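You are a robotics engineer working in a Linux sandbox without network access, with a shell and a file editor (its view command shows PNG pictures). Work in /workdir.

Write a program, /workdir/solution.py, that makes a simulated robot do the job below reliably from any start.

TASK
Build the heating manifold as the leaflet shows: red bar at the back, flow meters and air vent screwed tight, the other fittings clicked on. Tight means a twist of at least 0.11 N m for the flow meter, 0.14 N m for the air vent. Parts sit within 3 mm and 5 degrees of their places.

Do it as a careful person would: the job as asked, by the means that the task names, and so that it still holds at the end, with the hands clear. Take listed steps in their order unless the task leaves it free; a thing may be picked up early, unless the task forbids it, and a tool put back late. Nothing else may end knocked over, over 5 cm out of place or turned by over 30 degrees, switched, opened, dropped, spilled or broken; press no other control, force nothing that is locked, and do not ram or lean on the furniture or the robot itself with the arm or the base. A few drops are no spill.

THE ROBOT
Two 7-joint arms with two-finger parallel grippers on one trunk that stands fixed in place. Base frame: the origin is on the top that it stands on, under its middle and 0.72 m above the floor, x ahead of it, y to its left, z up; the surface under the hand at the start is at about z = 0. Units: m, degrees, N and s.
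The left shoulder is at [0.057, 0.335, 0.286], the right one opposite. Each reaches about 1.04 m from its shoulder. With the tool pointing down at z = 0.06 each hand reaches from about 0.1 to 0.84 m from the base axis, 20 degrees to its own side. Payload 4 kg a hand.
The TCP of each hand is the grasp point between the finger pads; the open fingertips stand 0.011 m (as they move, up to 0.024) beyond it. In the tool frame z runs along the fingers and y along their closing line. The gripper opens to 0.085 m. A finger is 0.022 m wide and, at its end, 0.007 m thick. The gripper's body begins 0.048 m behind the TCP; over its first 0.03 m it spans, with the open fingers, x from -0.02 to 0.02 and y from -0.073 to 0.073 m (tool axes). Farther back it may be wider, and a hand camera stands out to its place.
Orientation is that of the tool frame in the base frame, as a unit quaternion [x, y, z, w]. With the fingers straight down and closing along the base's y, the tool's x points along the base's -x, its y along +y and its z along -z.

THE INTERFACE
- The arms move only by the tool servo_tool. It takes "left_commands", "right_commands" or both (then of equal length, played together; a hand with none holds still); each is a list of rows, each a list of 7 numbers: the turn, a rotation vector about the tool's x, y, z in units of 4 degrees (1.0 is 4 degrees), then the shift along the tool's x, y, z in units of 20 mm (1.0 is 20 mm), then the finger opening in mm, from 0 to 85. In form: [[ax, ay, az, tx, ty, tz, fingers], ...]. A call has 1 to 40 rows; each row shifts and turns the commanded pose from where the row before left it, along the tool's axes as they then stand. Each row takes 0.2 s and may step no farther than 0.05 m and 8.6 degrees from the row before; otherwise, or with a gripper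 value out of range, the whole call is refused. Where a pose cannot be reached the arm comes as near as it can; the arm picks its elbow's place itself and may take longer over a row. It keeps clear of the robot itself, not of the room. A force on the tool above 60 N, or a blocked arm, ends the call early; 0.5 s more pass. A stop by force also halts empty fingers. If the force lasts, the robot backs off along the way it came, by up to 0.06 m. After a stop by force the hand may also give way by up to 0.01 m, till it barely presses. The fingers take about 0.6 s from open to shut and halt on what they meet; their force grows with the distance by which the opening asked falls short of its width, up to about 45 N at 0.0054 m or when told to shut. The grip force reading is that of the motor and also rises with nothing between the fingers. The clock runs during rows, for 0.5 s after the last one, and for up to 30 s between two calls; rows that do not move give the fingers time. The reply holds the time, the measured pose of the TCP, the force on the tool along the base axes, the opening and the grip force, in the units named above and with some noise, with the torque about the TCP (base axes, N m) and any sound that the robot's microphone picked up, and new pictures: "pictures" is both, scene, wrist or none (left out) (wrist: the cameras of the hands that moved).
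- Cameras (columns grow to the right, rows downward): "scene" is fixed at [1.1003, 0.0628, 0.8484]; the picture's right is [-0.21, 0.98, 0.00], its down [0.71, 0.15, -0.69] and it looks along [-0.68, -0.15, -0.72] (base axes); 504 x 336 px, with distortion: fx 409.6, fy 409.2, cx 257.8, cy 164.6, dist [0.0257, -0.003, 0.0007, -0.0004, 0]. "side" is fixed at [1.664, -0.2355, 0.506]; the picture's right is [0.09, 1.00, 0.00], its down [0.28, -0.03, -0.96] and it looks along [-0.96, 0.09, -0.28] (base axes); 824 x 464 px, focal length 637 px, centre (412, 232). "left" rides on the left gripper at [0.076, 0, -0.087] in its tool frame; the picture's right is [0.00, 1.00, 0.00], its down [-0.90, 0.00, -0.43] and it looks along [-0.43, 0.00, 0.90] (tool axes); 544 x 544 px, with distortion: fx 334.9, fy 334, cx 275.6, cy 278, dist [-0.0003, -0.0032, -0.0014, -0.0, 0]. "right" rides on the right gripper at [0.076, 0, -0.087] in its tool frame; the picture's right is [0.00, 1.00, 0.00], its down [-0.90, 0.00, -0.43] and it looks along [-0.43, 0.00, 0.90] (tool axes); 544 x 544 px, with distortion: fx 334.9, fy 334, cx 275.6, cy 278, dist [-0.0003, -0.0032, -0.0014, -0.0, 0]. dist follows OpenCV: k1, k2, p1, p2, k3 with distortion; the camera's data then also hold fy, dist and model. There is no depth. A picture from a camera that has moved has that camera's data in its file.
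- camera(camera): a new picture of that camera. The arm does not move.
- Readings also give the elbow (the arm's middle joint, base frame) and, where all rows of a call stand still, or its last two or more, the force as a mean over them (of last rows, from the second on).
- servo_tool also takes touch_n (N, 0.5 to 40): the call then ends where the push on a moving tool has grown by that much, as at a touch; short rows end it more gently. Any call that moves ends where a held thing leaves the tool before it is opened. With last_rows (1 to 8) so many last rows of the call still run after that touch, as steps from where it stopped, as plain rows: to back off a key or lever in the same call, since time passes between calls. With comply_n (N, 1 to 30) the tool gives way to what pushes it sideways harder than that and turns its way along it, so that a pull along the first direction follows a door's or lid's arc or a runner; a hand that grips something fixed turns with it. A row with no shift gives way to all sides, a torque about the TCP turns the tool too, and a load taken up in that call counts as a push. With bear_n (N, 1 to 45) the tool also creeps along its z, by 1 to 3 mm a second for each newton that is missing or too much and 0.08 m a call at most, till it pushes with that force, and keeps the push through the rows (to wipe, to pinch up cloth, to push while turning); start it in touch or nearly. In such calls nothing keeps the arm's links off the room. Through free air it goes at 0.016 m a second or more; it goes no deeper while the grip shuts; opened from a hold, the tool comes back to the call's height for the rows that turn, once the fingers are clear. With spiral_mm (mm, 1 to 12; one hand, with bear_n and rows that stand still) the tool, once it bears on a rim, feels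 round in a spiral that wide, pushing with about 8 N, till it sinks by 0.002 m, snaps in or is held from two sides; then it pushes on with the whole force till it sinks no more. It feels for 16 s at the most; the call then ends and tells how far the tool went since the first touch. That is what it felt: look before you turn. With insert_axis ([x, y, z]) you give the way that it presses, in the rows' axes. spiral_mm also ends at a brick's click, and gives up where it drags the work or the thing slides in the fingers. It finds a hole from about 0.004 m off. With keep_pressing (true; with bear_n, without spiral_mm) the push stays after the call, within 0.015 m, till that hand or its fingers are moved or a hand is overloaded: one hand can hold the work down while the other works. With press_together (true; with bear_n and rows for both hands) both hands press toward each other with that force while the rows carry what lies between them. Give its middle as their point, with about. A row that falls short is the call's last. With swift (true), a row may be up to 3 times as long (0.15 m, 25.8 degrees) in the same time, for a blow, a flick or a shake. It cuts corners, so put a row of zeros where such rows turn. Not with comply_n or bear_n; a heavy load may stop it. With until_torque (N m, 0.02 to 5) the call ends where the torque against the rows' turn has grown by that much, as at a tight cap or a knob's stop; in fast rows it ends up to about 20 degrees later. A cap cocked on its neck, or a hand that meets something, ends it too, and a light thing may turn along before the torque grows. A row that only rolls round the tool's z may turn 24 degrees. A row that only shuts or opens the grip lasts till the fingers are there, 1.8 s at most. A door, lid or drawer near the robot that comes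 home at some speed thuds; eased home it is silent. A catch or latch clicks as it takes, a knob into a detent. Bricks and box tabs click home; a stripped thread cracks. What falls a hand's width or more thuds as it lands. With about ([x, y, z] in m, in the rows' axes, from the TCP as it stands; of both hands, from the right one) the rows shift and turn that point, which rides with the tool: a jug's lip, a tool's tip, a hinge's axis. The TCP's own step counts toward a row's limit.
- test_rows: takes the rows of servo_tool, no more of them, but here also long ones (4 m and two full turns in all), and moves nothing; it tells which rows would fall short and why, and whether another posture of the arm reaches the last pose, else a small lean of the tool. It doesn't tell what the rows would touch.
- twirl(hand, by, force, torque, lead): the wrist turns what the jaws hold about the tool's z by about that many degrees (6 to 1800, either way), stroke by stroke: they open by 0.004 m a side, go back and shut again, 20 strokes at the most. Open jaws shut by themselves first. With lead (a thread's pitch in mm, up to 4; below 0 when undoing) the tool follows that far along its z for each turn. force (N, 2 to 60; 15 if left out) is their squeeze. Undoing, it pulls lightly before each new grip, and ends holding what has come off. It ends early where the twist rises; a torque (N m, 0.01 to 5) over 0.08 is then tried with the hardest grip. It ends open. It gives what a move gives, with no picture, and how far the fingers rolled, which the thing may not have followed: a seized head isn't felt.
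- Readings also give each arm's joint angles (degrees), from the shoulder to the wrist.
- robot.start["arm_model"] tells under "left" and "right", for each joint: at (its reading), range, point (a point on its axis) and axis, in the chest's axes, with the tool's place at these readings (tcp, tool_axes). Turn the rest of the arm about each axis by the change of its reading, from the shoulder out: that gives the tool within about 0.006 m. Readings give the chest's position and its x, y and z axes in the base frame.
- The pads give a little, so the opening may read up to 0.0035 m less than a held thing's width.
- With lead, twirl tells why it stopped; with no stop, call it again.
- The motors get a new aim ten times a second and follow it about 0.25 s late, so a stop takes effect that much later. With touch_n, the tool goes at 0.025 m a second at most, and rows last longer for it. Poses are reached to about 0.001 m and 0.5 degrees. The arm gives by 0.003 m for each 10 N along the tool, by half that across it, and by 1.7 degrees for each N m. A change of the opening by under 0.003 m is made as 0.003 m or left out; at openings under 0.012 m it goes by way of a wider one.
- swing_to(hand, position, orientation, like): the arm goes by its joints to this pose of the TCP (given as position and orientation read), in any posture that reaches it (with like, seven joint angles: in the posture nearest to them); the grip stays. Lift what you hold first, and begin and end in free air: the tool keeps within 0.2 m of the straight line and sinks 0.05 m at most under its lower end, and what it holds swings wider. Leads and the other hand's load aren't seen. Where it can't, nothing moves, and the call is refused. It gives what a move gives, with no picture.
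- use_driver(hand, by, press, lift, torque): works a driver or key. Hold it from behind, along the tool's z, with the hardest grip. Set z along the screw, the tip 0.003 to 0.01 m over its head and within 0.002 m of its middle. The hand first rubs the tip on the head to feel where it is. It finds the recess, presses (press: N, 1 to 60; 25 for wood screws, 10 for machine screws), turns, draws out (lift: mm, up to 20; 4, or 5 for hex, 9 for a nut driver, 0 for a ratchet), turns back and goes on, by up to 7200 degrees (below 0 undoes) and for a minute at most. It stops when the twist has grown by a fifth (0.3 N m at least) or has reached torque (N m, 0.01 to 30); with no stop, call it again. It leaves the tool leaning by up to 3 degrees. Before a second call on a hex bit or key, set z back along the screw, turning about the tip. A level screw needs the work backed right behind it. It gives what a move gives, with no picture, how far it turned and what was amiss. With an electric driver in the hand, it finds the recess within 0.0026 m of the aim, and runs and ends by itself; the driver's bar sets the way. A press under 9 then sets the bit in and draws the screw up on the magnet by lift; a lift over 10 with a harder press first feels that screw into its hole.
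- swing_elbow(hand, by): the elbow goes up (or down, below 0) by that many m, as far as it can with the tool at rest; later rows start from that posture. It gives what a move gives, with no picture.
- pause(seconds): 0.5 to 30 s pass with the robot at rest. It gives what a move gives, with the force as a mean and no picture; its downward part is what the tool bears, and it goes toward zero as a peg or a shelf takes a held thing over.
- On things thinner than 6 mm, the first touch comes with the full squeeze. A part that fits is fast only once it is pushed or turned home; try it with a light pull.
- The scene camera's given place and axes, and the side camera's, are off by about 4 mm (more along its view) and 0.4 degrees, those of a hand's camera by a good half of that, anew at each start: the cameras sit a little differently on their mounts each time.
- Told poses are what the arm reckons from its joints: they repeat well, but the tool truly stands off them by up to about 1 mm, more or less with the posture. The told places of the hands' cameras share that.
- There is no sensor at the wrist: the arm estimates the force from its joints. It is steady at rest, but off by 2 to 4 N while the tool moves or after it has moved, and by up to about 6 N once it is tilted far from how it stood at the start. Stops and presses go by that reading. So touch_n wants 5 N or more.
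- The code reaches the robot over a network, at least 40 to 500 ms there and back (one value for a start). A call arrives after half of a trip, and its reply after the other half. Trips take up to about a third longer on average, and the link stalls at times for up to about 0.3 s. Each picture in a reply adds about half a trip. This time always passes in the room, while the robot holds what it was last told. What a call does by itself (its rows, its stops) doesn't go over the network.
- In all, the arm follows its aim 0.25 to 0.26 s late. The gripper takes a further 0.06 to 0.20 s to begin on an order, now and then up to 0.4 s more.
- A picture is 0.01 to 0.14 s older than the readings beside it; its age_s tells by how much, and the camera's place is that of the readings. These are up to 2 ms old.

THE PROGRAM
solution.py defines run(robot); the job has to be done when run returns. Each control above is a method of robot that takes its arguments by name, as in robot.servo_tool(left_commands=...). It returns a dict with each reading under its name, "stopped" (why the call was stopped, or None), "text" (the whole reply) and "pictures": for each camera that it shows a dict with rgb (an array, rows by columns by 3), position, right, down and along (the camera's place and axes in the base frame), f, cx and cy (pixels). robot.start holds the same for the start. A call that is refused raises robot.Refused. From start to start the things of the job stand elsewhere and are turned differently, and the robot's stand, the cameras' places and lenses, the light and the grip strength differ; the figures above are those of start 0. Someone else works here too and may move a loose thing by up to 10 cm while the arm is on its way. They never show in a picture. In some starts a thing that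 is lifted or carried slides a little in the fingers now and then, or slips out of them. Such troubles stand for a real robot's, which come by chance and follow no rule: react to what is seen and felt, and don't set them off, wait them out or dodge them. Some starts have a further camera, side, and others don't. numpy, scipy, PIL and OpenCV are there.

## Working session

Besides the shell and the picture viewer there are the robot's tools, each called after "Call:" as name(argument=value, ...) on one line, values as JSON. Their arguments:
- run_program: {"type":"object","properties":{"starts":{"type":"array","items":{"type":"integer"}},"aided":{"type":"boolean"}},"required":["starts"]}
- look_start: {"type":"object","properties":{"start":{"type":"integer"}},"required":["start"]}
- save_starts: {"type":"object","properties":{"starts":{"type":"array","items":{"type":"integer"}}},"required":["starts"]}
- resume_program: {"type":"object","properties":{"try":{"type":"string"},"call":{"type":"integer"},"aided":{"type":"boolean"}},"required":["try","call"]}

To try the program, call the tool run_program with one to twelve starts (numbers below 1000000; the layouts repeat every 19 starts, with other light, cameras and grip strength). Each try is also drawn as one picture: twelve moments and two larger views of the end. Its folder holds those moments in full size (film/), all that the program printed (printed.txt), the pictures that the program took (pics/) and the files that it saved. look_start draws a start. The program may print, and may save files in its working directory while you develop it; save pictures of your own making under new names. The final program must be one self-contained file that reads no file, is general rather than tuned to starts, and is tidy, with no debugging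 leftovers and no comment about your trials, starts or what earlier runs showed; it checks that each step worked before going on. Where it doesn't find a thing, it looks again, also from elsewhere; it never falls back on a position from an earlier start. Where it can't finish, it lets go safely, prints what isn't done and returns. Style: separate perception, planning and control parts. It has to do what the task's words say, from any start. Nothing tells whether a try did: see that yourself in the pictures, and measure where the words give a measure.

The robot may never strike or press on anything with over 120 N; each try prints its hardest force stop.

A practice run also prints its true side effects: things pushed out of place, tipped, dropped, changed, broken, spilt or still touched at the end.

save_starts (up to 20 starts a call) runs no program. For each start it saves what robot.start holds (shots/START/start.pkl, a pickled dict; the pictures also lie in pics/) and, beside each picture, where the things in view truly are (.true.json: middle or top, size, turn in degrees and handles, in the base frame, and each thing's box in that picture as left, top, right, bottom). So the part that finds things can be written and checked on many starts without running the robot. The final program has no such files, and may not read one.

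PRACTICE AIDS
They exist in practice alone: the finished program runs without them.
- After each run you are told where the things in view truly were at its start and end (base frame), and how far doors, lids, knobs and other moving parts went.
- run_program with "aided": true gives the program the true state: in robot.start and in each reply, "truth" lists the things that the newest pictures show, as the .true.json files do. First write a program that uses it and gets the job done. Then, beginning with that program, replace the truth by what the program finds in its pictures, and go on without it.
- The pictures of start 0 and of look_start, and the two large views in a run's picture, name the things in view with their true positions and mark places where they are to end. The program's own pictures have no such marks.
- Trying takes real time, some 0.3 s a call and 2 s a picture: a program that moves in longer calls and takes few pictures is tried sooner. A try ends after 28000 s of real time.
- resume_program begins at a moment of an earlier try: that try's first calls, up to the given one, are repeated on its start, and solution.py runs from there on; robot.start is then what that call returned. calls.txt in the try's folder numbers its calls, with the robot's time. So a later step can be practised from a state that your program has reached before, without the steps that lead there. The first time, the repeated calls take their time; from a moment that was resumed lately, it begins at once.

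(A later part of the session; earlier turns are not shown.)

Call:
run_program(starts=[99,101,102,103,105,107,108,109,111,112,114,115], aided=true)

```text
start 99: the program did not end by itself; ended at 6313 s after 1765 calls; force stops 0; side effects: none; picture: runs/032_start99/film.png
truly, at the start (base frame, m): flow bar middle [0.573, 0.14, 0.056], turned 90.0 degrees; return bar middle [0.645, 0.14, 0.056], turned 90.0 degrees; bar clamp middle [0.56, -0.1, 0.031], turned 90.0 degrees; bar clamp middle [0.56, -0.148, 0.031], turned 90.0 degrees; bar clamp middle [0.56, -0.196, 0.031], turned 90.0 degrees; bar clamp middle [0.56, -0.244, 0.031], turned 90.0 degrees; flow meter middle [0.405, 0.39, 0.052], turned 90.0 degrees; valve actuator middle [0.403, -0.095, 0.044], turned 90.0 degrees; flow meter middle [0.405, 0.452, 0.052], turned 90.0 degrees; valve actuator middle [0.403, -0.17, 0.044], turned 90.0 degrees; flow meter middle [0.405, 0.514, 0.052], turned 90.0 degrees; valve actuator middle [0.478, -0.095, 0.044], turned 90.0 degrees; flow meter middle [0.473, 0.39, 0.052], turned 90.0 degrees; valve actuator middle [0.478, -0.17, 0.044], turned 90.0 degrees; dial thermometer middle [0.57, 0.395, 0.033], turned 90.0 degrees; red valve handle middle [0.64, -0.115, 0.028], turned 90.0 degrees
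truly, at the end (base frame, m): flow bar middle [0.38, -0.062, 0.071], turned 89.0 degrees; return bar middle [0.464, -0.063, 0.071], turned 89.0 degrees; bar clamp middle [0.467, 0.081, 0.082], turned 89.0 degrees; bar clamp middle [0.383, 0.083, 0.082], turned -91.0 degrees; bar clamp middle [0.463, -0.14, 0.08], turned 89.0 degrees; bar clamp middle [0.379, -0.139, 0.08], turned 89.0 degrees; flow meter middle [0.413, 0.145, 0.038], turned -38.0 degrees; valve actuator middle [0.382, -0.29, 0.046], turned 86.0 degrees; flow meter middle [0.407, 0.179, 0.052], turned -131.0 degrees; valve actuator middle [0.379, -0.363, 0.045], turned 87.0 degrees; flow meter middle [0.407, 0.235, 0.053], turned 70.0 degrees; valve actuator middle [0.455, -0.296, 0.046], turned 87.0 degrees; flow meter middle [0.494, 0.294, 0.032], turned 81.0 degrees; valve actuator middle [0.452, -0.37, 0.045], turned 88.0 degrees; dial thermometer middle [0.534, 0.533, 0.013], turned 102.0 degrees; red valve handle middle [0.587, -0.016, 0.033], turned -81.0 degrees
GIVEUP flow meter at (-75, 0) mm on the flow bar t2337
GIVEUP flow meter at (-25, 0) mm on the flow bar t4097
GIVEUP flow meter at (25, 0) mm on the flow bar t5574

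start 101: the program ran to its end; ended at 2179 s after 706 calls; force stops 0; side effects: none; picture: runs/032_start101/film.png
truly, at the start (base frame, m): flow bar middle [0.573, 0.14, 0.056], turned 90.0 degrees; return bar middle [0.645, 0.14, 0.056], turned 90.0 degrees; bar clamp middle [0.56, -0.1, 0.031], turned 90.0 degrees; bar clamp middle [0.56, -0.148, 0.031], turned 90.0 degrees; bar clamp middle [0.56, -0.196, 0.031], turned 90.0 degrees; bar clamp middle [0.56, -0.244, 0.031], turned 90.0 degrees; flow meter middle [0.405, 0.39, 0.052], turned 90.0 degrees; valve actuator middle [0.403, -0.095, 0.044], turned 90.0 degrees; flow meter middle [0.405, 0.452, 0.052], turned 90.0 degrees; valve actuator middle [0.403, -0.17, 0.044], turned 90.0 degrees; flow meter middle [0.405, 0.514, 0.052], turned 90.0 degrees; valve actuator middle [0.478, -0.095, 0.044], turned 90.0 degrees; flow meter middle [0.473, 0.39, 0.052], turned 90.0 degrees; valve actuator middle [0.478, -0.17, 0.044], turned 90.0 degrees; dial thermometer middle [0.57, 0.395, 0.033], turned 90.0 degrees; red valve handle middle [0.64, -0.115, 0.028], turned 90.0 degrees
truly, at the end (base frame, m): flow bar middle [0.404, 0.14, 0.066], turned 90.0 degrees; return bar middle [0.488, 0.14, 0.066], turned 90.0 degrees; bar clamp middle [0.488, 0.284, 0.076], turned -90.0 degrees; bar clamp middle [0.404, 0.284, 0.076], turned 90.0 degrees; bar clamp middle [0.488, 0.062, 0.076], turned -90.0 degrees; bar clamp middle [0.404, 0.062, 0.076], turned 90.0 degrees; flow meter middle [0.404, 0.148, 0.113], turned 92.0 degrees; valve actuator middle [0.488, 0.248, 0.106], turned 86.0 degrees; flow meter middle [0.404, 0.198, 0.113], turned 92.0 degrees; valve actuator middle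 [0.488, 0.198, 0.106], turned 90.0 degrees; flow meter middle [0.404, 0.248, 0.113], turned 92.0 degrees; valve actuator middle [0.488, 0.148, 0.106], turned 90.0 degrees; flow meter middle [0.404, 0.098, 0.113], turned 92.0 degrees; valve actuator middle [0.488, 0.098, 0.106], turned 90.0 degrees; dial thermometer middle [0.489, 0.023, 0.095], turned 99.0 degrees; red valve handle middle [0.405, -0.018, 0.1], turned 90.0 degrees
END t2179 real 2916 cpu 385 open 0

start 102: the program ran to its end; ended at 2051 s after 627 calls; force stops 0; side effects: none; picture: runs/032_start102/film.png
truly, at the start (base frame, m): flow bar middle [0.518, 0.01, 0.056], turned 135.0 degrees; return bar middle [0.569, 0.06, 0.056], turned 135.0 degrees; bar clamp middle [0.679, -0.17, 0.031], turned 135.0 degrees; bar clamp middle [0.713, -0.204, 0.031], turned 135.0 degrees; bar clamp middle [0.747, -0.238, 0.031], turned 135.0 degrees; bar clamp middle [0.781, -0.272, 0.031], turned 135.0 degrees; flow meter middle [0.223, 0.067, 0.052], turned 135.0 degrees; valve actuator middle [0.564, -0.277, 0.044], turned 135.0 degrees; flow meter middle [0.179, 0.111, 0.052], turned 135.0 degrees; valve actuator middle [0.617, -0.33, 0.044], turned 135.0 degrees; flow meter middle [0.135, 0.155, 0.052], turned 135.0 degrees; valve actuator middle [0.617, -0.224, 0.044], turned 135.0 degrees; flow meter middle [0.271, 0.115, 0.052], turned 135.0 degrees; valve actuator middle [0.67, -0.277, 0.044], turned 135.0 degrees; dial thermometer middle [0.336, 0.187, 0.033], turned 135.0 degrees; red valve handle middle [0.746, -0.124, 0.028], turned 135.0 degrees
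truly, at the end (base frame, m): flow bar middle [0.399, -0.11, 0.066], turned 135.0 degrees; return bar middle [0.459, -0.051, 0.066], turned 135.0 degrees; bar clamp middle [0.357, 0.051, 0.076], turned -45.0 degrees; bar clamp middle [0.297, -0.009, 0.076], turned 135.0 degrees; bar clamp middle [0.514, -0.106, 0.076], turned -45.0 degrees; bar clamp middle [0.454, -0.166, 0.076], turned 135.0 degrees; flow meter middle [0.394, -0.105, 0.113], turned 138.0 degrees; valve actuator middle [0.383, 0.025, 0.106], turned 135.0 degrees; flow meter middle [0.358, -0.07, 0.113], turned 137.0 degrees; valve actuator middle [0.453, -0.046, 0.106], turned 135.0 degrees; flow meter middle [0.323, -0.035, 0.113], turned 138.0 degrees; valve actuator middle [0.418, -0.011, 0.106], turned 136.0 degrees; flow meter middle [0.429, -0.14, 0.113], turned 136.0 degrees; valve actuator middle [0.489, -0.082, 0.106], turned 134.0 degrees; dial thermometer middle [0.542, -0.135, 0.094], turned 134.0 degrees; red valve handle middle [0.512, -0.222, 0.1], turned 135.0 degrees
END t2051 real 2750 cpu 217 open 0

start 103: the program did not end by itself; ended at 1481 s after 420 calls; force stops 0; side effects: none; picture: runs/032_start103/film.png
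truly, at the start (base frame, m): flow bar middle [0.573, 0.14, 0.056], turned 90.0 degrees; return bar middle [0.645, 0.14, 0.056], turned 90.0 degrees; bar clamp middle [0.56, -0.1, 0.031], turned 90.0 degrees; bar clamp middle [0.56, -0.148, 0.031], turned 90.0 degrees; bar clamp middle [0.56, -0.196, 0.031], turned 90.0 degrees; bar clamp middle [0.56, -0.244, 0.031], turned 90.0 degrees; flow meter middle [0.405, 0.39, 0.052], turned 90.0 degrees; valve actuator middle [0.403, -0.095, 0.044], turned 90.0 degrees; flow meter middle [0.405, 0.452, 0.052], turned 90.0 degrees; valve actuator middle [0.403, -0.17, 0.044], turned 90.0 degrees; flow meter middle [0.405, 0.514, 0.052], turned 90.0 degrees; valve actuator middle [0.478, -0.095, 0.044], turned 90.0 degrees; flow meter middle [0.473, 0.39, 0.052], turned 90.0 degrees; valve actuator middle [0.478, -0.17, 0.044], turned 90.0 degrees; dial thermometer middle [0.57, 0.395, 0.033], turned 90.0 degrees; red valve handle middle [0.64, -0.115, 0.028], turned 90.0 degrees
truly, at the end (base frame, m): flow bar middle [0.403, 0.142, 0.066], turned 90.0 degrees; return bar middle [0.488, 0.141, 0.066], turned 90.0 degrees; bar clamp middle [0.488, 0.284, 0.076], turned -90.0 degrees; bar clamp middle [0.404, 0.284, 0.076], turned -90.0 degrees; bar clamp middle [0.488, 0.062, 0.076], turned -91.0 degrees; bar clamp middle [0.404, 0.062, 0.076], turned -91.0 degrees; flow meter middle [0.403, 0.149, 0.113], turned 91.0 degrees; valve actuator middle [0.403, -0.095, 0.044], turned 90.0 degrees; flow meter middle [0.403, 0.199, 0.113], turned 92.0 degrees; valve actuator middle [0.403, -0.17, 0.044], turned 90.0 degrees; flow meter middle [0.645, 0.355, 0.05], turned -12.0 degrees; valve actuator middle [0.478, -0.095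, 0.044], turned 90.0 degrees; flow meter middle [0.403, 0.099, 0.113], turned 92.0 degrees; valve actuator middle [0.478, -0.17, 0.044], turned 90.0 degrees; dial thermometer middle [0.57, 0.395, 0.033], turned 90.0 degrees; red valve handle middle [0.64, -0.115, 0.028], turned 90.0 degrees

start 105: the program ran to its end; ended at 1842 s after 606 calls; force stops 0; side effects: none; picture: runs/032_start105/film.png
truly, at the start (base frame, m): flow bar middle [0.518, 0.009, 0.056], turned 135.0 degrees; return bar middle [0.569, 0.06, 0.056], turned 135.0 degrees; bar clamp middle [0.679, -0.17, 0.031], turned 135.0 degrees; bar clamp middle [0.713, -0.204, 0.031], turned 135.0 degrees; bar clamp middle [0.747, -0.238, 0.031], turned 135.0 degrees; bar clamp middle [0.781, -0.272, 0.031], turned 135.0 degrees; flow meter middle [0.223, 0.067, 0.052], turned 135.0 degrees; valve actuator middle [0.564, -0.277, 0.044], turned 135.0 degrees; flow meter middle [0.179, 0.111, 0.052], turned 135.0 degrees; valve actuator middle [0.617, -0.33, 0.044], turned 135.0 degrees; flow meter middle [0.135, 0.155, 0.052], turned 135.0 degrees; valve actuator middle [0.617, -0.224, 0.044], turned 135.0 degrees; flow meter middle [0.271, 0.115, 0.052], turned 135.0 degrees; valve actuator middle [0.67, -0.277, 0.044], turned 135.0 degrees; dial thermometer middle [0.336, 0.187, 0.033], turned 135.0 degrees; red valve handle middle [0.746, -0.124, 0.028], turned 135.0 degrees
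truly, at the end (base frame, m): flow bar middle [0.4, -0.111, 0.066], turned 135.0 degrees; return bar middle [0.459, -0.052, 0.066], turned 135.0 degrees; bar clamp middle [0.357, 0.05, 0.076], turned 135.0 degrees; bar clamp middle [0.298, -0.009, 0.076], turned 135.0 degrees; bar clamp middle [0.514, -0.106, 0.076], turned -45.0 degrees; bar clamp middle [0.455, -0.166, 0.076], turned -45.0 degrees; flow meter middle [0.394, -0.106, 0.113], turned 137.0 degrees; valve actuator middle [0.383, 0.024, 0.106], turned 135.0 degrees; flow meter middle [0.359, -0.07, 0.113], turned 137.0 degrees; valve actuator middle [0.418, -0.011, 0.106], turned 135.0 degrees; flow meter middle [0.323, -0.035, 0.113], turned 136.0 degrees; valve actuator middle [0.454, -0.046, 0.106], turned 135.0 degrees; flow meter middle [0.43, -0.141, 0.113], turned 136.0 degrees; valve actuator middle [0.489, -0.081, 0.106], turned 131.0 degrees; dial thermometer middle [0.543, -0.134, 0.094], turned 135.0 degrees; red valve handle middle [0.512, -0.222, 0.1], turned -45.0 degrees
END t1842 real 2567 cpu 212 open 0

start 107: the program ran to its end; ended at 2249 s after 653 calls; force stops 0; side effects: none; picture: runs/032_start107/film.png
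truly, at the start (base frame, m): flow bar middle [0.518, 0.01, 0.056], turned 135.0 degrees; return bar middle [0.569, 0.06, 0.056], turned 135.0 degrees; bar clamp middle [0.679, -0.17, 0.031], turned 135.0 degrees; bar clamp middle [0.713, -0.204, 0.031], turned 135.0 degrees; bar clamp middle [0.747, -0.238, 0.031], turned 135.0 degrees; bar clamp middle [0.781, -0.272, 0.031], turned 135.0 degrees; flow meter middle [0.223, 0.067, 0.052], turned 135.0 degrees; valve actuator middle [0.564, -0.277, 0.044], turned 135.0 degrees; flow meter middle [0.179, 0.111, 0.052], turned 135.0 degrees; valve actuator middle [0.617, -0.33, 0.044], turned 135.0 degrees; flow meter middle [0.135, 0.155, 0.052], turned 135.0 degrees; valve actuator middle [0.617, -0.224, 0.044], turned 135.0 degrees; flow meter middle [0.271, 0.115, 0.052], turned 135.0 degrees; valve actuator middle [0.67, -0.277, 0.044], turned 135.0 degrees; dial thermometer middle [0.336, 0.187, 0.033], turned 135.0 degrees; red valve handle middle [0.746, -0.124, 0.028], turned 135.0 degrees
truly, at the end (base frame, m): flow bar middle [0.399, -0.11, 0.066], turned 135.0 degrees; return bar middle [0.459, -0.051, 0.066], turned 135.0 degrees; bar clamp middle [0.357, 0.051, 0.076], turned -45.0 degrees; bar clamp middle [0.298, -0.009, 0.076], turned 135.0 degrees; bar clamp middle [0.514, -0.106, 0.076], turned 136.0 degrees; bar clamp middle [0.455, -0.166, 0.076], turned -45.0 degrees; flow meter middle [0.394, -0.105, 0.113], turned 137.0 degrees; valve actuator middle [0.383, 0.024, 0.106], turned 135.0 degrees; flow meter middle [0.358, -0.07, 0.113], turned 137.0 degrees; valve actuator middle [0.418, -0.011, 0.106], turned 135.0 degrees; flow meter middle [0.323, -0.035, 0.113], turned 137.0 degrees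; valve actuator middle [0.454, -0.046, 0.106], turned 135.0 degrees; flow meter middle [0.43, -0.14, 0.113], turned 138.0 degrees; valve actuator middle [0.489, -0.081, 0.106], turned 135.0 degrees; dial thermometer middle [0.543, -0.134, 0.095], turned 134.0 degrees; red valve handle middle [0.512, -0.222, 0.1], turned 135.0 degrees
END t2249 real 2955 cpu 297 open 0

start 108: the program ran to its end; ended at 1605 s after 517 calls; force stops 0; side effects: none; picture: runs/032_start108/film.png
truly, at the start (base frame, m): flow bar middle [0.518, 0.01, 0.056], turned 135.0 degrees; return bar middle [0.569, 0.06, 0.056], turned 135.0 degrees; bar clamp middle [0.679, -0.17, 0.031], turned 135.0 degrees; bar clamp middle [0.713, -0.204, 0.031], turned 135.0 degrees; bar clamp middle [0.747, -0.238, 0.031], turned 135.0 degrees; bar clamp middle [0.781, -0.272, 0.031], turned 135.0 degrees; flow meter middle [0.223, 0.067, 0.052], turned 135.0 degrees; valve actuator middle [0.564, -0.277, 0.044], turned 135.0 degrees; flow meter middle [0.179, 0.111, 0.052], turned 135.0 degrees; valve actuator middle [0.617, -0.33, 0.044], turned 135.0 degrees; flow meter middle [0.135, 0.155, 0.052], turned 135.0 degrees; valve actuator middle [0.617, -0.224, 0.044], turned 135.0 degrees; flow meter middle [0.271, 0.115, 0.052], turned 135.0 degrees; valve actuator middle [0.67, -0.277, 0.044], turned 135.0 degrees; dial thermometer middle [0.336, 0.187, 0.033], turned 135.0 degrees; red valve handle middle [0.746, -0.124, 0.028], turned 135.0 degrees
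truly, at the end (base frame, m): flow bar middle [0.4, -0.111, 0.066], turned 135.0 degrees; return bar middle [0.459, -0.051, 0.066], turned 135.0 degrees; bar clamp middle [0.357, 0.051, 0.076], turned -45.0 degrees; bar clamp middle [0.297, -0.009, 0.076], turned 135.0 degrees; bar clamp middle [0.514, -0.106, 0.076], turned 135.0 degrees; bar clamp middle [0.454, -0.166, 0.076], turned -45.0 degrees; flow meter middle [0.394, -0.105, 0.113], turned 137.0 degrees; valve actuator middle [0.383, 0.024, 0.106], turned 135.0 degrees; flow meter middle [0.359, -0.07, 0.113], turned 137.0 degrees; valve actuator middle [0.418, -0.011, 0.106], turned 135.0 degrees; flow meter middle [0.323, -0.035, 0.113], turned 137.0 degrees; valve actuator middle [0.454, -0.046, 0.106], turned 135.0 degrees; flow meter middle [0.43, -0.141, 0.113], turned 137.0 degrees; valve actuator middle [0.489, -0.081, 0.106], turned 135.0 degrees; dial thermometer middle [0.542, -0.134, 0.094], turned 135.0 degrees; red valve handle middle [0.512, -0.222, 0.1], turned 135.0 degrees
END t1605 real 1919 cpu 35 open 0

start 109: the program ran to its end; ended at 1953 s after 617 calls; force stops 0; side effects: none; picture: runs/032_start109/film.png
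truly, at the start (base frame, m): flow bar middle [0.573, 0.14, 0.056], turned 90.0 degrees; return bar middle [0.645, 0.14, 0.056], turned 90.0 degrees; bar clamp middle [0.56, -0.1, 0.031], turned 90.0 degrees; bar clamp middle [0.56, -0.148, 0.031], turned 90.0 degrees; bar clamp middle [0.56, -0.196, 0.031], turned 90.0 degrees; bar clamp middle [0.56, -0.244, 0.031], turned 90.0 degrees; flow meter middle [0.405, 0.39, 0.052], turned 90.0 degrees; valve actuator middle [0.403, -0.095, 0.044], turned 90.0 degrees; flow meter middle [0.405, 0.452, 0.052], turned 90.0 degrees; valve actuator middle [0.403, -0.17, 0.044], turned 90.0 degrees; flow meter middle [0.405, 0.514, 0.052], turned 90.0 degrees; valve actuator middle [0.478, -0.095, 0.044], turned 90.0 degrees; flow meter middle [0.473, 0.39, 0.052], turned 90.0 degrees; valve actuator middle [0.478, -0.17, 0.044], turned 90.0 degrees; dial thermometer middle [0.57, 0.395, 0.033], turned 90.0 degrees; red valve handle middle [0.64, -0.115, 0.028], turned 90.0 degrees
truly, at the end (base frame, m): flow bar middle [0.404, 0.141, 0.066], turned 90.0 degrees; return bar middle [0.488, 0.141, 0.066], turned 90.0 degrees; bar clamp middle [0.488, 0.284, 0.076], turned -90.0 degrees; bar clamp middle [0.404, 0.284, 0.076], turned 90.0 degrees; bar clamp middle [0.488, 0.062, 0.076], turned 90.0 degrees; bar clamp middle [0.404, 0.062, 0.076], turned 90.0 degrees; flow meter middle [0.404, 0.149, 0.113], turned 93.0 degrees; valve actuator middle [0.488, 0.248, 0.106], turned 90.0 degrees; flow meter middle [0.404, 0.199, 0.113], turned 92.0 degrees; valve actuator middle [0.488, 0.198, 0.106], turned 90.0 degrees; flow meter middle [0.404, 0.249, 0.113], turned 92.0 degrees; valve actuator middle [0.488, 0.148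, 0.106], turned 90.0 degrees; flow meter middle [0.404, 0.099, 0.113], turned 92.0 degrees; valve actuator middle [0.488, 0.098, 0.106], turned 90.0 degrees; dial thermometer middle [0.489, 0.023, 0.094], turned 89.0 degrees; red valve handle middle [0.404, -0.017, 0.1], turned 90.0 degrees
END t1953 real 2671 cpu 242 open 0

start 111: the program ran to its end; ended at 1962 s after 606 calls; force stops 0; side effects: none; picture: runs/032_start111/film.png
truly, at the start (base frame, m): flow bar middle [0.523, 0.09, 0.056], turned 90.0 degrees; return bar middle [0.595, 0.09, 0.056], turned 90.0 degrees; bar clamp middle [0.51, -0.15, 0.031], turned 90.0 degrees; bar clamp middle [0.51, -0.198, 0.031], turned 90.0 degrees; bar clamp middle [0.51, -0.246, 0.031], turned 90.0 degrees; bar clamp middle [0.51, -0.294, 0.031], turned 90.0 degrees; flow meter middle [0.355, 0.34, 0.052], turned 90.0 degrees; valve actuator middle [0.353, -0.145, 0.044], turned 90.0 degrees; flow meter middle [0.355, 0.402, 0.052], turned 90.0 degrees; valve actuator middle [0.353, -0.22, 0.044], turned 90.0 degrees; flow meter middle [0.355, 0.464, 0.052], turned 90.0 degrees; valve actuator middle [0.428, -0.145, 0.044], turned 90.0 degrees; flow meter middle [0.423, 0.34, 0.052], turned 90.0 degrees; valve actuator middle [0.428, -0.22, 0.044], turned 90.0 degrees; dial thermometer middle [0.52, 0.345, 0.033], turned 90.0 degrees; red valve handle middle [0.59, -0.165, 0.028], turned 90.0 degrees
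truly, at the end (base frame, m): flow bar middle [0.354, 0.091, 0.066], turned 90.0 degrees; return bar middle [0.439, 0.091, 0.066], turned 90.0 degrees; bar clamp middle [0.438, 0.235, 0.076], turned -90.0 degrees; bar clamp middle [0.354, 0.235, 0.076], turned -90.0 degrees; bar clamp middle [0.438, 0.013, 0.076], turned 90.0 degrees; bar clamp middle [0.354, 0.013, 0.076], turned -90.0 degrees; flow meter middle [0.354, 0.099, 0.113], turned 92.0 degrees; valve actuator middle [0.438, 0.199, 0.106], turned 90.0 degrees; flow meter middle [0.354, 0.149, 0.113], turned 147.0 degrees; valve actuator middle [0.438, 0.149, 0.106], turned 91.0 degrees; flow meter middle [0.354, 0.199, 0.113], turned 94.0 degrees; valve actuator middle [0.438, 0.099, 0.106], turned 90.0 degrees; flow meter middle [0.354, 0.049, 0.113], turned 92.0 degrees; valve actuator middle [0.439, 0.049, 0.106], turned 90.0 degrees; dial thermometer middle [0.439, -0.026, 0.094], turned 90.0 degrees; red valve handle middle [0.355, -0.067, 0.1], turned 90.0 degrees
END t1962 real 2430 cpu 152 open 0

start 112: the program ran to its end; ended at 1963 s after 594 calls; force stops 0; side effects: none; picture: runs/032_start112/film.png
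truly, at the start (base frame, m): flow bar middle [0.518, 0.009, 0.056], turned 135.0 degrees; return bar middle [0.569, 0.06, 0.056], turned 135.0 degrees; bar clamp middle [0.679, -0.17, 0.031], turned 135.0 degrees; bar clamp middle [0.713, -0.204, 0.031], turned 135.0 degrees; bar clamp middle [0.747, -0.238, 0.031], turned 135.0 degrees; bar clamp middle [0.781, -0.272, 0.031], turned 135.0 degrees; flow meter middle [0.223, 0.067, 0.052], turned 135.0 degrees; valve actuator middle [0.564, -0.277, 0.044], turned 135.0 degrees; flow meter middle [0.179, 0.111, 0.052], turned 135.0 degrees; valve actuator middle [0.617, -0.33, 0.044], turned 135.0 degrees; flow meter middle [0.135, 0.155, 0.052], turned 135.0 degrees; valve actuator middle [0.617, -0.224, 0.044], turned 135.0 degrees; flow meter middle [0.271, 0.115, 0.052], turned 135.0 degrees; valve actuator middle [0.67, -0.277, 0.044], turned 135.0 degrees; dial thermometer middle [0.336, 0.187, 0.033], turned 135.0 degrees; red valve handle middle [0.746, -0.124, 0.028], turned 135.0 degrees
truly, at the end (base frame, m): flow bar middle [0.399, -0.111, 0.066], turned 135.0 degrees; return bar middle [0.458, -0.051, 0.066], turned 135.0 degrees; bar clamp middle [0.357, 0.051, 0.076], turned -45.0 degrees; bar clamp middle [0.297, -0.009, 0.076], turned -45.0 degrees; bar clamp middle [0.514, -0.106, 0.076], turned 135.0 degrees; bar clamp middle [0.454, -0.166, 0.076], turned -45.0 degrees; flow meter middle [0.394, -0.106, 0.113], turned 136.0 degrees; valve actuator middle [0.382, 0.025, 0.106], turned 135.0 degrees; flow meter middle [0.359, -0.07, 0.113], turned 138.0 degrees; valve actuator middle [0.418, -0.01, 0.106], turned 135.0 degrees; flow meter middle [0.323, -0.035, 0.113], turned 138.0 degrees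; valve actuator middle [0.453, -0.046, 0.106], turned 136.0 degrees; flow meter middle [0.429, -0.141, 0.113], turned 137.0 degrees; valve actuator middle [0.489, -0.081, 0.106], turned 101.0 degrees; dial thermometer middle [0.542, -0.134, 0.094], turned 135.0 degrees; red valve handle middle [0.512, -0.223, 0.1], turned 135.0 degrees
END t1963 real 2615 cpu 189 open 0

start 114: the program ran to its end; ended at 2918 s after 766 calls; force stops 0; side effects: none; picture: runs/032_start114/film.png
truly, at the start (base frame, m): flow bar middle [0.447, 0.009, 0.056], turned 135.0 degrees; return bar middle [0.498, 0.06, 0.056], turned 135.0 degrees; bar clamp middle [0.608, -0.17, 0.031], turned 135.0 degrees; bar clamp middle [0.642, -0.204, 0.031], turned 135.0 degrees; bar clamp middle [0.676, -0.238, 0.031], turned 135.0 degrees; bar clamp middle [0.71, -0.272, 0.031], turned 135.0 degrees; flow meter middle [0.152, 0.067, 0.052], turned 135.0 degrees; valve actuator middle [0.494, -0.277, 0.044], turned 135.0 degrees; flow meter middle [0.108, 0.111, 0.052], turned 135.0 degrees; valve actuator middle [0.547, -0.33, 0.044], turned 135.0 degrees; flow meter middle [0.064, 0.155, 0.052], turned 135.0 degrees; valve actuator middle [0.547, -0.224, 0.044], turned 135.0 degrees; flow meter middle [0.2, 0.115, 0.052], turned 135.0 degrees; valve actuator middle [0.6, -0.277, 0.044], turned 135.0 degrees; dial thermometer middle [0.265, 0.187, 0.033], turned 135.0 degrees; red valve handle middle [0.675, -0.124, 0.028], turned 135.0 degrees
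truly, at the end (base frame, m): flow bar middle [0.329, -0.111, 0.066], turned 135.0 degrees; return bar middle [0.387, -0.05, 0.066], turned 135.0 degrees; bar clamp middle [0.286, 0.051, 0.076], turned 135.0 degrees; bar clamp middle [0.227, -0.009, 0.076], turned 135.0 degrees; bar clamp middle [0.443, -0.106, 0.076], turned -45.0 degrees; bar clamp middle [0.384, -0.166, 0.076], turned 135.0 degrees; flow meter middle [0.323, -0.105, 0.113], turned 137.0 degrees; valve actuator middle [0.311, 0.025, 0.106], turned 135.0 degrees; flow meter middle [0.288, -0.07, 0.113], turned 136.0 degrees; valve actuator middle [0.347, -0.01, 0.106], turned 136.0 degrees; flow meter middle [0.252, -0.035, 0.113], turned 137.0 degrees; valve actuator middle [0.382, -0.045, 0.106], turned 50.0 degrees; flow meter middle [0.359, -0.141, 0.113], turned 137.0 degrees; valve actuator middle [0.418, -0.08, 0.106], turned 136.0 degrees; dial thermometer middle [0.471, -0.133, 0.094], turned 135.0 degrees; red valve handle middle [0.441, -0.222, 0.1], turned 135.0 degrees
END t2918 real 3603 cpu 515 open 0

start 115: the program ran to its end; ended at 2188 s after 650 calls; force stops 0; side effects: none; picture: runs/032_start115/film.png
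truly, at the start (base frame, m): flow bar middle [0.483, -0.026, 0.056], turned 135.0 degrees; return bar middle [0.534, 0.025, 0.056], turned 135.0 degrees; bar clamp middle [0.643, -0.205, 0.031], turned 135.0 degrees; bar clamp middle [0.677, -0.239, 0.031], turned 135.0 degrees; bar clamp middle [0.711, -0.273, 0.031], turned 135.0 degrees; bar clamp middle [0.745, -0.307, 0.031], turned 135.0 degrees; flow meter middle [0.187, 0.032, 0.052], turned 135.0 degrees; valve actuator middle [0.529, -0.313, 0.044], turned 135.0 degrees; flow meter middle [0.144, 0.076, 0.052], turned 135.0 degrees; valve actuator middle [0.582, -0.366, 0.044], turned 135.0 degrees; flow meter middle [0.1, 0.119, 0.052], turned 135.0 degrees; valve actuator middle [0.582, -0.26, 0.044], turned 135.0 degrees; flow meter middle [0.235, 0.08, 0.052], turned 135.0 degrees; valve actuator middle [0.635, -0.313, 0.044], turned 135.0 degrees; dial thermometer middle [0.301, 0.152, 0.033], turned 135.0 degrees; red valve handle middle [0.711, -0.159, 0.028], turned 135.0 degrees
truly, at the end (base frame, m): flow bar middle [0.363, -0.145, 0.066], turned 135.0 degrees; return bar middle [0.424, -0.087, 0.066], turned 135.0 degrees; bar clamp middle [0.321, 0.015, 0.076], turned -45.0 degrees; bar clamp middle [0.262, -0.044, 0.076], turned 135.0 degrees; bar clamp middle [0.478, -0.142, 0.076], turned 135.0 degrees; bar clamp middle [0.419, -0.201, 0.076], turned -44.0 degrees; flow meter middle [0.358, -0.14, 0.113], turned 138.0 degrees; valve actuator middle [0.347, -0.011, 0.106], turned 135.0 degrees; flow meter middle [0.322, -0.105, 0.113], turned 138.0 degrees; valve actuator middle [0.383, -0.046, 0.106], turned 135.0 degrees; flow meter middle [0.287, -0.07, 0.113], turned 133.0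 degrees; valve actuator middle [0.418, -0.081, 0.106], turned 135.0 degrees; flow meter middle [0.393, -0.175, 0.113], turned 138.0 degrees; valve actuator middle [0.454, -0.117, 0.106], turned 135.0 degrees; dial thermometer middle [0.507, -0.17, 0.094], turned 136.0 degrees; red valve handle middle [0.476, -0.257, 0.1], turned 135.0 degrees
END t2188 real 2753 cpu 222 open 0
```

```bash
cd /workdir; python dev/drops.py 032; echo; tail -12 runs/032_start103/log.txt | cut -c1-220; tail -3 runs/032_start103/calls.txt; cat runs/032_start103/printed.txt | tail; echo; tail -3 runs/032_start99/calls.txt; grep -c "leant" runs/032_*/log.txt; grep -h untwist runs/032_*/log.txt | cut -c1-150
```

```text
start101 t1033.5 OK   air vent | P DROP7 P*2 the right arm fell short of its aim*4 P X does not come free P
start101 t1796.0 OK   valve actuator | P DROP7 P
start101 t1994.6 OK   red valve handle | P DROP3 P
start102 t1020.3 OK   air vent | P DROP4 P*2
start102 t1603.0 OK   valve actuator | P DROP6 P
start102 t1918.3 OK   blue valve handle | P DROP9 P
start103 t1347.9 OK   flow meter | P DROP5 P
start105 t522.6 OK   flow meter | P DROP8 P
start105 t1575.9 OK   red valve handle | P the right arm was stopped: stopped in row 5 (right hand): th P notthere P
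start105 t1737.8 OK   blue valve handle | P DROP7 P
start107 t170.7 OK   flow bar | P DROP8 P
start107 t1511.9 OK   dial thermometer | P DROP3 P
start107 t2107.8 OK   blue valve handle | P DROP3 P
start109 t283.3 OK   bar clamp | P met P
start109 t541.1 OK   bar clamp | P DROP5 P
start109 t1706.8 OK   blue valve handle | P DROP11 P*2
start111 t539.9 OK   bar clamp | P DROP5 P
start111 t933.6 OK   flow meter | P DROP5 P
start111 t1402.3 OK   valve actuator | P DROP6 P
start112 t275.0 OK   return bar | P DROP6 P
start112 t1285.5 OK   valve actuator | P DROP12 P*2
start112 t1819.9 OK   blue valve handle | P DROP6 P
start114 t483.3 OK   bar clamp | P DROP8 P
start114 t951.4 OK   flow meter | P DROP6 P
start114 t1664.6 OK   valve actuator | P DROP4 P
start114 t2036.7 OK   dial thermometer | P DROP7 P
start114 t2538.0 OK   red valve handle | P DROP12 P
start114 t2672.8 OK   blue valve handle | P the right arm was stopped: stopped in row 5 (right hand): th P*2
start115 t498.2 OK   bar clamp | P notthere P
start115 t1158.0 OK   flow meter | P DROP7 P
start115 t1797.2 OK   valve actuator | P DROP5 P
start115 t2014.2 OK   red valve handle | P DROP9 P
start99 t243.5 OK   return bar | P DROP8 P
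start99 t518.1 OK   bar clamp | P DROP3 P
start99 t642.3 FAIL flow meter | P DROP4 P*2 X does not come free P missed P notthere P notthere P X does not come free P notthere P notthere
start99 t2339.3 FAIL flow meter | unseen*2 P*2 X does not come free P X does not come free P X does not come free unseen P X does not come free unseen
start99 t4097.0 FAIL flow meter | unseen*8
start99 t5573.8 OK   flow meter | unseen*3
[(('air vent', True), 2), (('bar clamp', True), 4), (('blue valve handle', True), 5), (('dial thermometer', True), 2), (('flow bar', True), 1), (('flow meter', False), 1), (('flow meter', True), 5), (('red valve handle', True), 3), (('return bar', True), 2), (('valve actuator', True), 6)]

    l t1469 30r  (119.1,-190.4,229.8|-179.9|0.1,-0.1) F[-0.3 -0.   0.1] g27.5 q[ 22  44  39  63 -26  82 -78] 
    l t1471 elbow 20>4 moved 0.2 (119.2,-190.3,229.9|-179.9|-0.0,-0.0) F[-0.2 -0.2  0.2] g27.5 q[ 13  41  19  62 -12  79 -86] left hand out of reach, approached as far as the arm can: row 1
    l t1472 1r  (119.1,-190.5,229.8|-179.9|0.1,-0.1) F[ 0.  -0.3  0. ] g85.1 q[ 13  41  19  62 -12  79 -86] 
    l t1473 1r pictures (119.1,-190.5,229.8|-179.9|0.1,-0.1) F[-0.1 -0.3  0. ] g85.1 q[ 13  41  19  62 -12  79 -86] 
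    l t1476 7r  (189.1,-189.4,230.9|-179.9|0.1,-0.1) F[-0.7  0.8 -1.1] g85.1 q[  7  41  19  62 -13  79 -79] 
    l t1476 1r pictures (189.0,-189.3,230.8|-179.9|0.1,-0.1) F[-0.5  0.8 -1.2] g85.1 q[  7  41  19  62 -13  79 -79] 
    l t1479 7r  (259.8,-190.1,230.3|-179.9|-0.2,0.3) F[-0.5  0.4 -0.3] g85.1 q[  0  42  19  61 -13  79 -72] 
    l t1480 1r pictures (259.7,-190.1,230.6|-179.9|-0.3,0.3) F[-0.4  0.5 -0.5] g85.1 q[  0  42  19  61 -13  79 -72] 
  LOC dial thermometer+0 (309.8,-122.3,20.0|0.0|0.0,-0.0) d[ 3.5 -2.5 -0. ] s0.55 err[80.9 -1.4 -0.1] tilt 0/0
  LOC dial thermometer+0 (229.4,-122.1,20.0|0.0|0.0,0.0) d[ 3.3 -2.5  0. ] s0.45 err[ 0.5 -1.2 -0. ] tilt 0/0
  LOC air vent+0 (288.4,-24.1,20.1|0.0|0.0,-0.0) d[ 4.4 -1.1  0.1] s0.57
  DET flow meter 0.5s (189.0,-196.1,20.0|0.0|0.0,-0.0)0.53
418 1476.5 s servo_tool
419 1478.9 s servo_tool
420 1480.1 s servo_tool

1763 6307.5 s servo_tool
1764 6311.4 s servo_tool
1765 6312.5 s servo_tool
runs/032_start101/log.txt:3
runs/032_start102/log.txt:0
runs/032_start103/log.txt:0
runs/032_start105/log.txt:0
runs/032_start107/log.txt:0
runs/032_start108/log.txt:0
runs/032_start109/log.txt:0
runs/032_start111/log.txt:0
runs/032_start112/log.txt:0
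runs/032_start114/log.txt:0
runs/032_start115/log.txt:0
runs/032_start99/log.txt:0
    r t10 untwist False (373.1,46.1,384.7|0.3|0.1,0.2) F[-2.5  1.5  1.1] g85.1 q[ 22  36 -63  59  32 101 108] 
    r t113 untwist False (-770.1,59.2,386.0|138.4|0.2,0.1) F[0.4 1.6 1.7] g85.1 q[ -7  18  48  76 -13  92 102] 
    l t8 untwist False (399.9,226.5,385.5|0.0|-0.0,-0.0) F[-0.5 -2.6 -2.7] g85.3 q[ -3   7 -23  86   3  88 160] 
    r t100 untwist False (-358.0,412.3,385.2|119.6|-0.1,0.0) F[-0.  -0.6 -0.2] g85.3 q[-11  17  43  76 -11  92 127] 
    r t224 untwist False (49.4,-89.9,385.4|0.1|-0.0,-0.0) F[ 0.4  0.8 -0.9] g85.3 q[  15   32  -60   64   27   98 -112] 
    r t238 untwist False (-374.1,351.9,384.4|-87.1|0.2,0.5) F[-2.2  0.6  1.3] g85.3 q[-11  16  44  77 -12  91 -79] 
    r t303 untwist False (51.2,-89.9,384.6|-0.1|-0.0,-0.3) F[-0.7 -1.1 -0.8] g85.3 q[  16   32  -60   64   27   98 -112] 
    r t316 untwist False (-377.6,349.1,385.7|-86.2|-0.1,0.4) F[ 0.1  0.5 -0.1] g85.3 q[-10  17  45  76 -12  92 -78] 
    r t349 untwist False (49.7,-89.5,384.5|0.1|-0.1,0.1) F[-0.4  1.9 -1.4] g85.3 q[  15   32  -60   64   27   98 -112] 
    r t362 untwist False (-376.4,349.7,384.8|-85.9|0.1,-0.0) F[-1.3 -0.9 -0.8] g85.3 q[-10  17  44  77 -12  91 -78] 
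    r t426 untwist False (49.8,-90.2,385.0|-0.1|-0.2,-0.3) F[-1.1  1.8 -0.9] g85.3 q[  15   32  -61   63   28   99 -112] 
    r t439 untwist False (-377.5,349.1,385.3|-86.1|-0.0,0.3) F[-1.8  0.9 -1.7] g85.3 q[-11  17  44  76 -12  92 -78] 
    r t1005 untwist True (50.1,-89.9,385.3|0.2|-0.0,-0.0) F[-0.5  1.3 -0.9] g27.4 q[ 72  25  46  66 -18  96 -76] 
    r t1170 untwist False (49.6,-89.9,385.4|-0.3|0.2,-0.5) F[-0.8  1.3 -1. ] g27.4 q[  16   32  -61   63   28   99 -113] 
    r t1183 untwist False (-377.7,347.2,384.9|-86.0|-0.2,-0.2) F[-0.4  0.8 -0.3] g27.4 q[-10  17  44  76 -11  92 -79] 
    r t10 untwist False (374.4,39.7,385.1|-0.2|-0.1,0.1) F[-0.1  0.4 -0.5] g85.2 q[ 20  35 -63  60  32 101 107] 
    r t103 untwist False (-777.9,53.1,385.3|137.4|-0.5,-0.2) F[-0.6  0.5 -0.5] g85.2 q[ -7  19  49  75 -14  93 102] 
```

View /workdir/runs/032_start99/film.png

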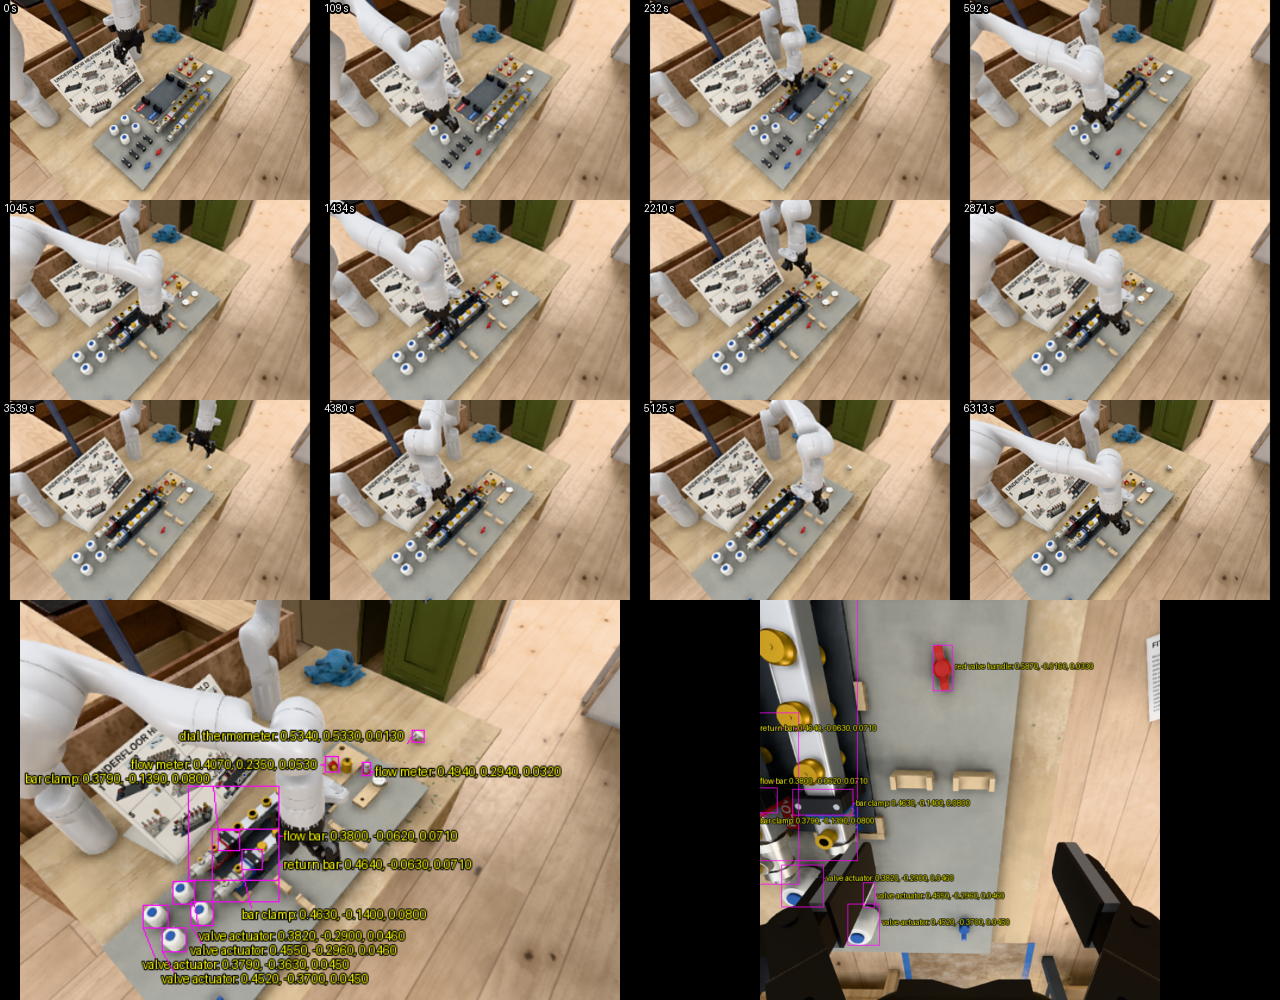

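```bash
cd /workdir && ls -l --time-style=full-iso runs/032_start*/log.txt runs/032_start*/film.png runs/032_start103/calls.txt | awk '{print $6, substr($7,1,8), $9}'; ls -l --time-style=full-iso runs/032_start103/pics | tail -4;  ls -l --time-style=full-iso runs/032_start103/state* | tail -2; ls -l --time-style=full-iso runs/032_start99/state* | awk '{print $7,$9}' | tail -4; grep "^==" runs/032_start103/log.txt | tail -2; grep "^==" runs/032_start99/log.txt | tail -2; nproc; ps aux --sort=-%cpu | head -4 | cut -c1-200
```

```text
1970-01-01 00:00:00 runs/032_start101/film.png
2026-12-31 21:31:43 runs/032_start101/log.txt
1970-01-01 00:00:00 runs/032_start102/film.png
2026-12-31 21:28:36 runs/032_start102/log.txt
1970-01-01 00:00:00 runs/032_start103/calls.txt
1970-01-01 00:00:00 runs/032_start103/film.png
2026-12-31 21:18:59 runs/032_start103/log.txt
1970-01-01 00:00:00 runs/032_start105/film.png
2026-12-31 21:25:14 runs/032_start105/log.txt
1970-01-01 00:00:00 runs/032_start107/film.png
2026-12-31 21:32:22 runs/032_start107/log.txt
1970-01-01 00:00:00 runs/032_start108/film.png
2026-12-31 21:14:45 runs/032_start108/log.txt
1970-01-01 00:00:00 runs/032_start109/film.png
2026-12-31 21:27:36 runs/032_start109/log.txt
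1970-01-01 00:00:00 runs/032_start111/film.png
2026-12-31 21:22:57 runs/032_start111/log.txt
1970-01-01 00:00:00 runs/032_start112/film.png
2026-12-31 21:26:03 runs/032_start112/log.txt
1970-01-01 00:00:00 runs/032_start114/film.png
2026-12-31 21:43:07 runs/032_start114/log.txt
1970-01-01 00:00:00 runs/032_start115/film.png
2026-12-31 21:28:36 runs/032_start115/log.txt
1970-01-01 00:00:00 runs/032_start99/film.png
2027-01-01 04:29:06 runs/032_start99/log.txt
-rw-r--r-- 1 agent agent    275 1970-01-01 00:00:00.000000000 +0000 472_left.json
-rw-r--r-- 1 agent agent 430412 1970-01-01 00:00:00.000000000 +0000 472_left.png
-rw-r--r-- 1 agent agent    275 1970-01-01 00:00:00.000000000 +0000 474_left.json
-rw-r--r-- 1 agent agent 422066 1970-01-01 00:00:00.000000000 +0000 474_left.png
-rw-r--r-- 1 agent agent 5836 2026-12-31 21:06:06.366519425 +0000 runs/032_start103/state_867.6.pkl
-rw-r--r-- 1 agent agent 5837 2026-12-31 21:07:19.394534619 +0000 runs/032_start103/state_926.9.pkl
04:12:51.035051628 runs/032_start99/state_5943.9.pkl
04:25:15.202280178 runs/032_start99/state_6129.2.pkl
20:56:25.426998015 runs/032_start99/state_642.3.pkl
20:57:08.587996486 runs/032_start99/state_681.7.pkl
== flow meter at (75, 0) mm on the flow bar t1347.9 real 2006
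== flow meter at (75, 0) mm on the flow bar t1372.3 real 2026
== flow meter at (75, 0) mm on the flow bar t5943.9 real 27004
== flow meter at (75, 0) mm on the flow bar t6129.2 real 27749
2
USER       PID %CPU %MEM    VSZ   RSS TTY      STAT START   TIME COMMAND
root         1  0.4  0.3  66544 14416 ?        S<Ll  2026   8:01 /process_api --firecracker-init --addr 0.0.0.0:2024 --max-ws-buffer-size 32768 --block-local-connections --log-vsock-port 5002 --contro
root     13919  0.1  0.0      0     0 ?        I    05:03   0:00 [kdamond.0]
```

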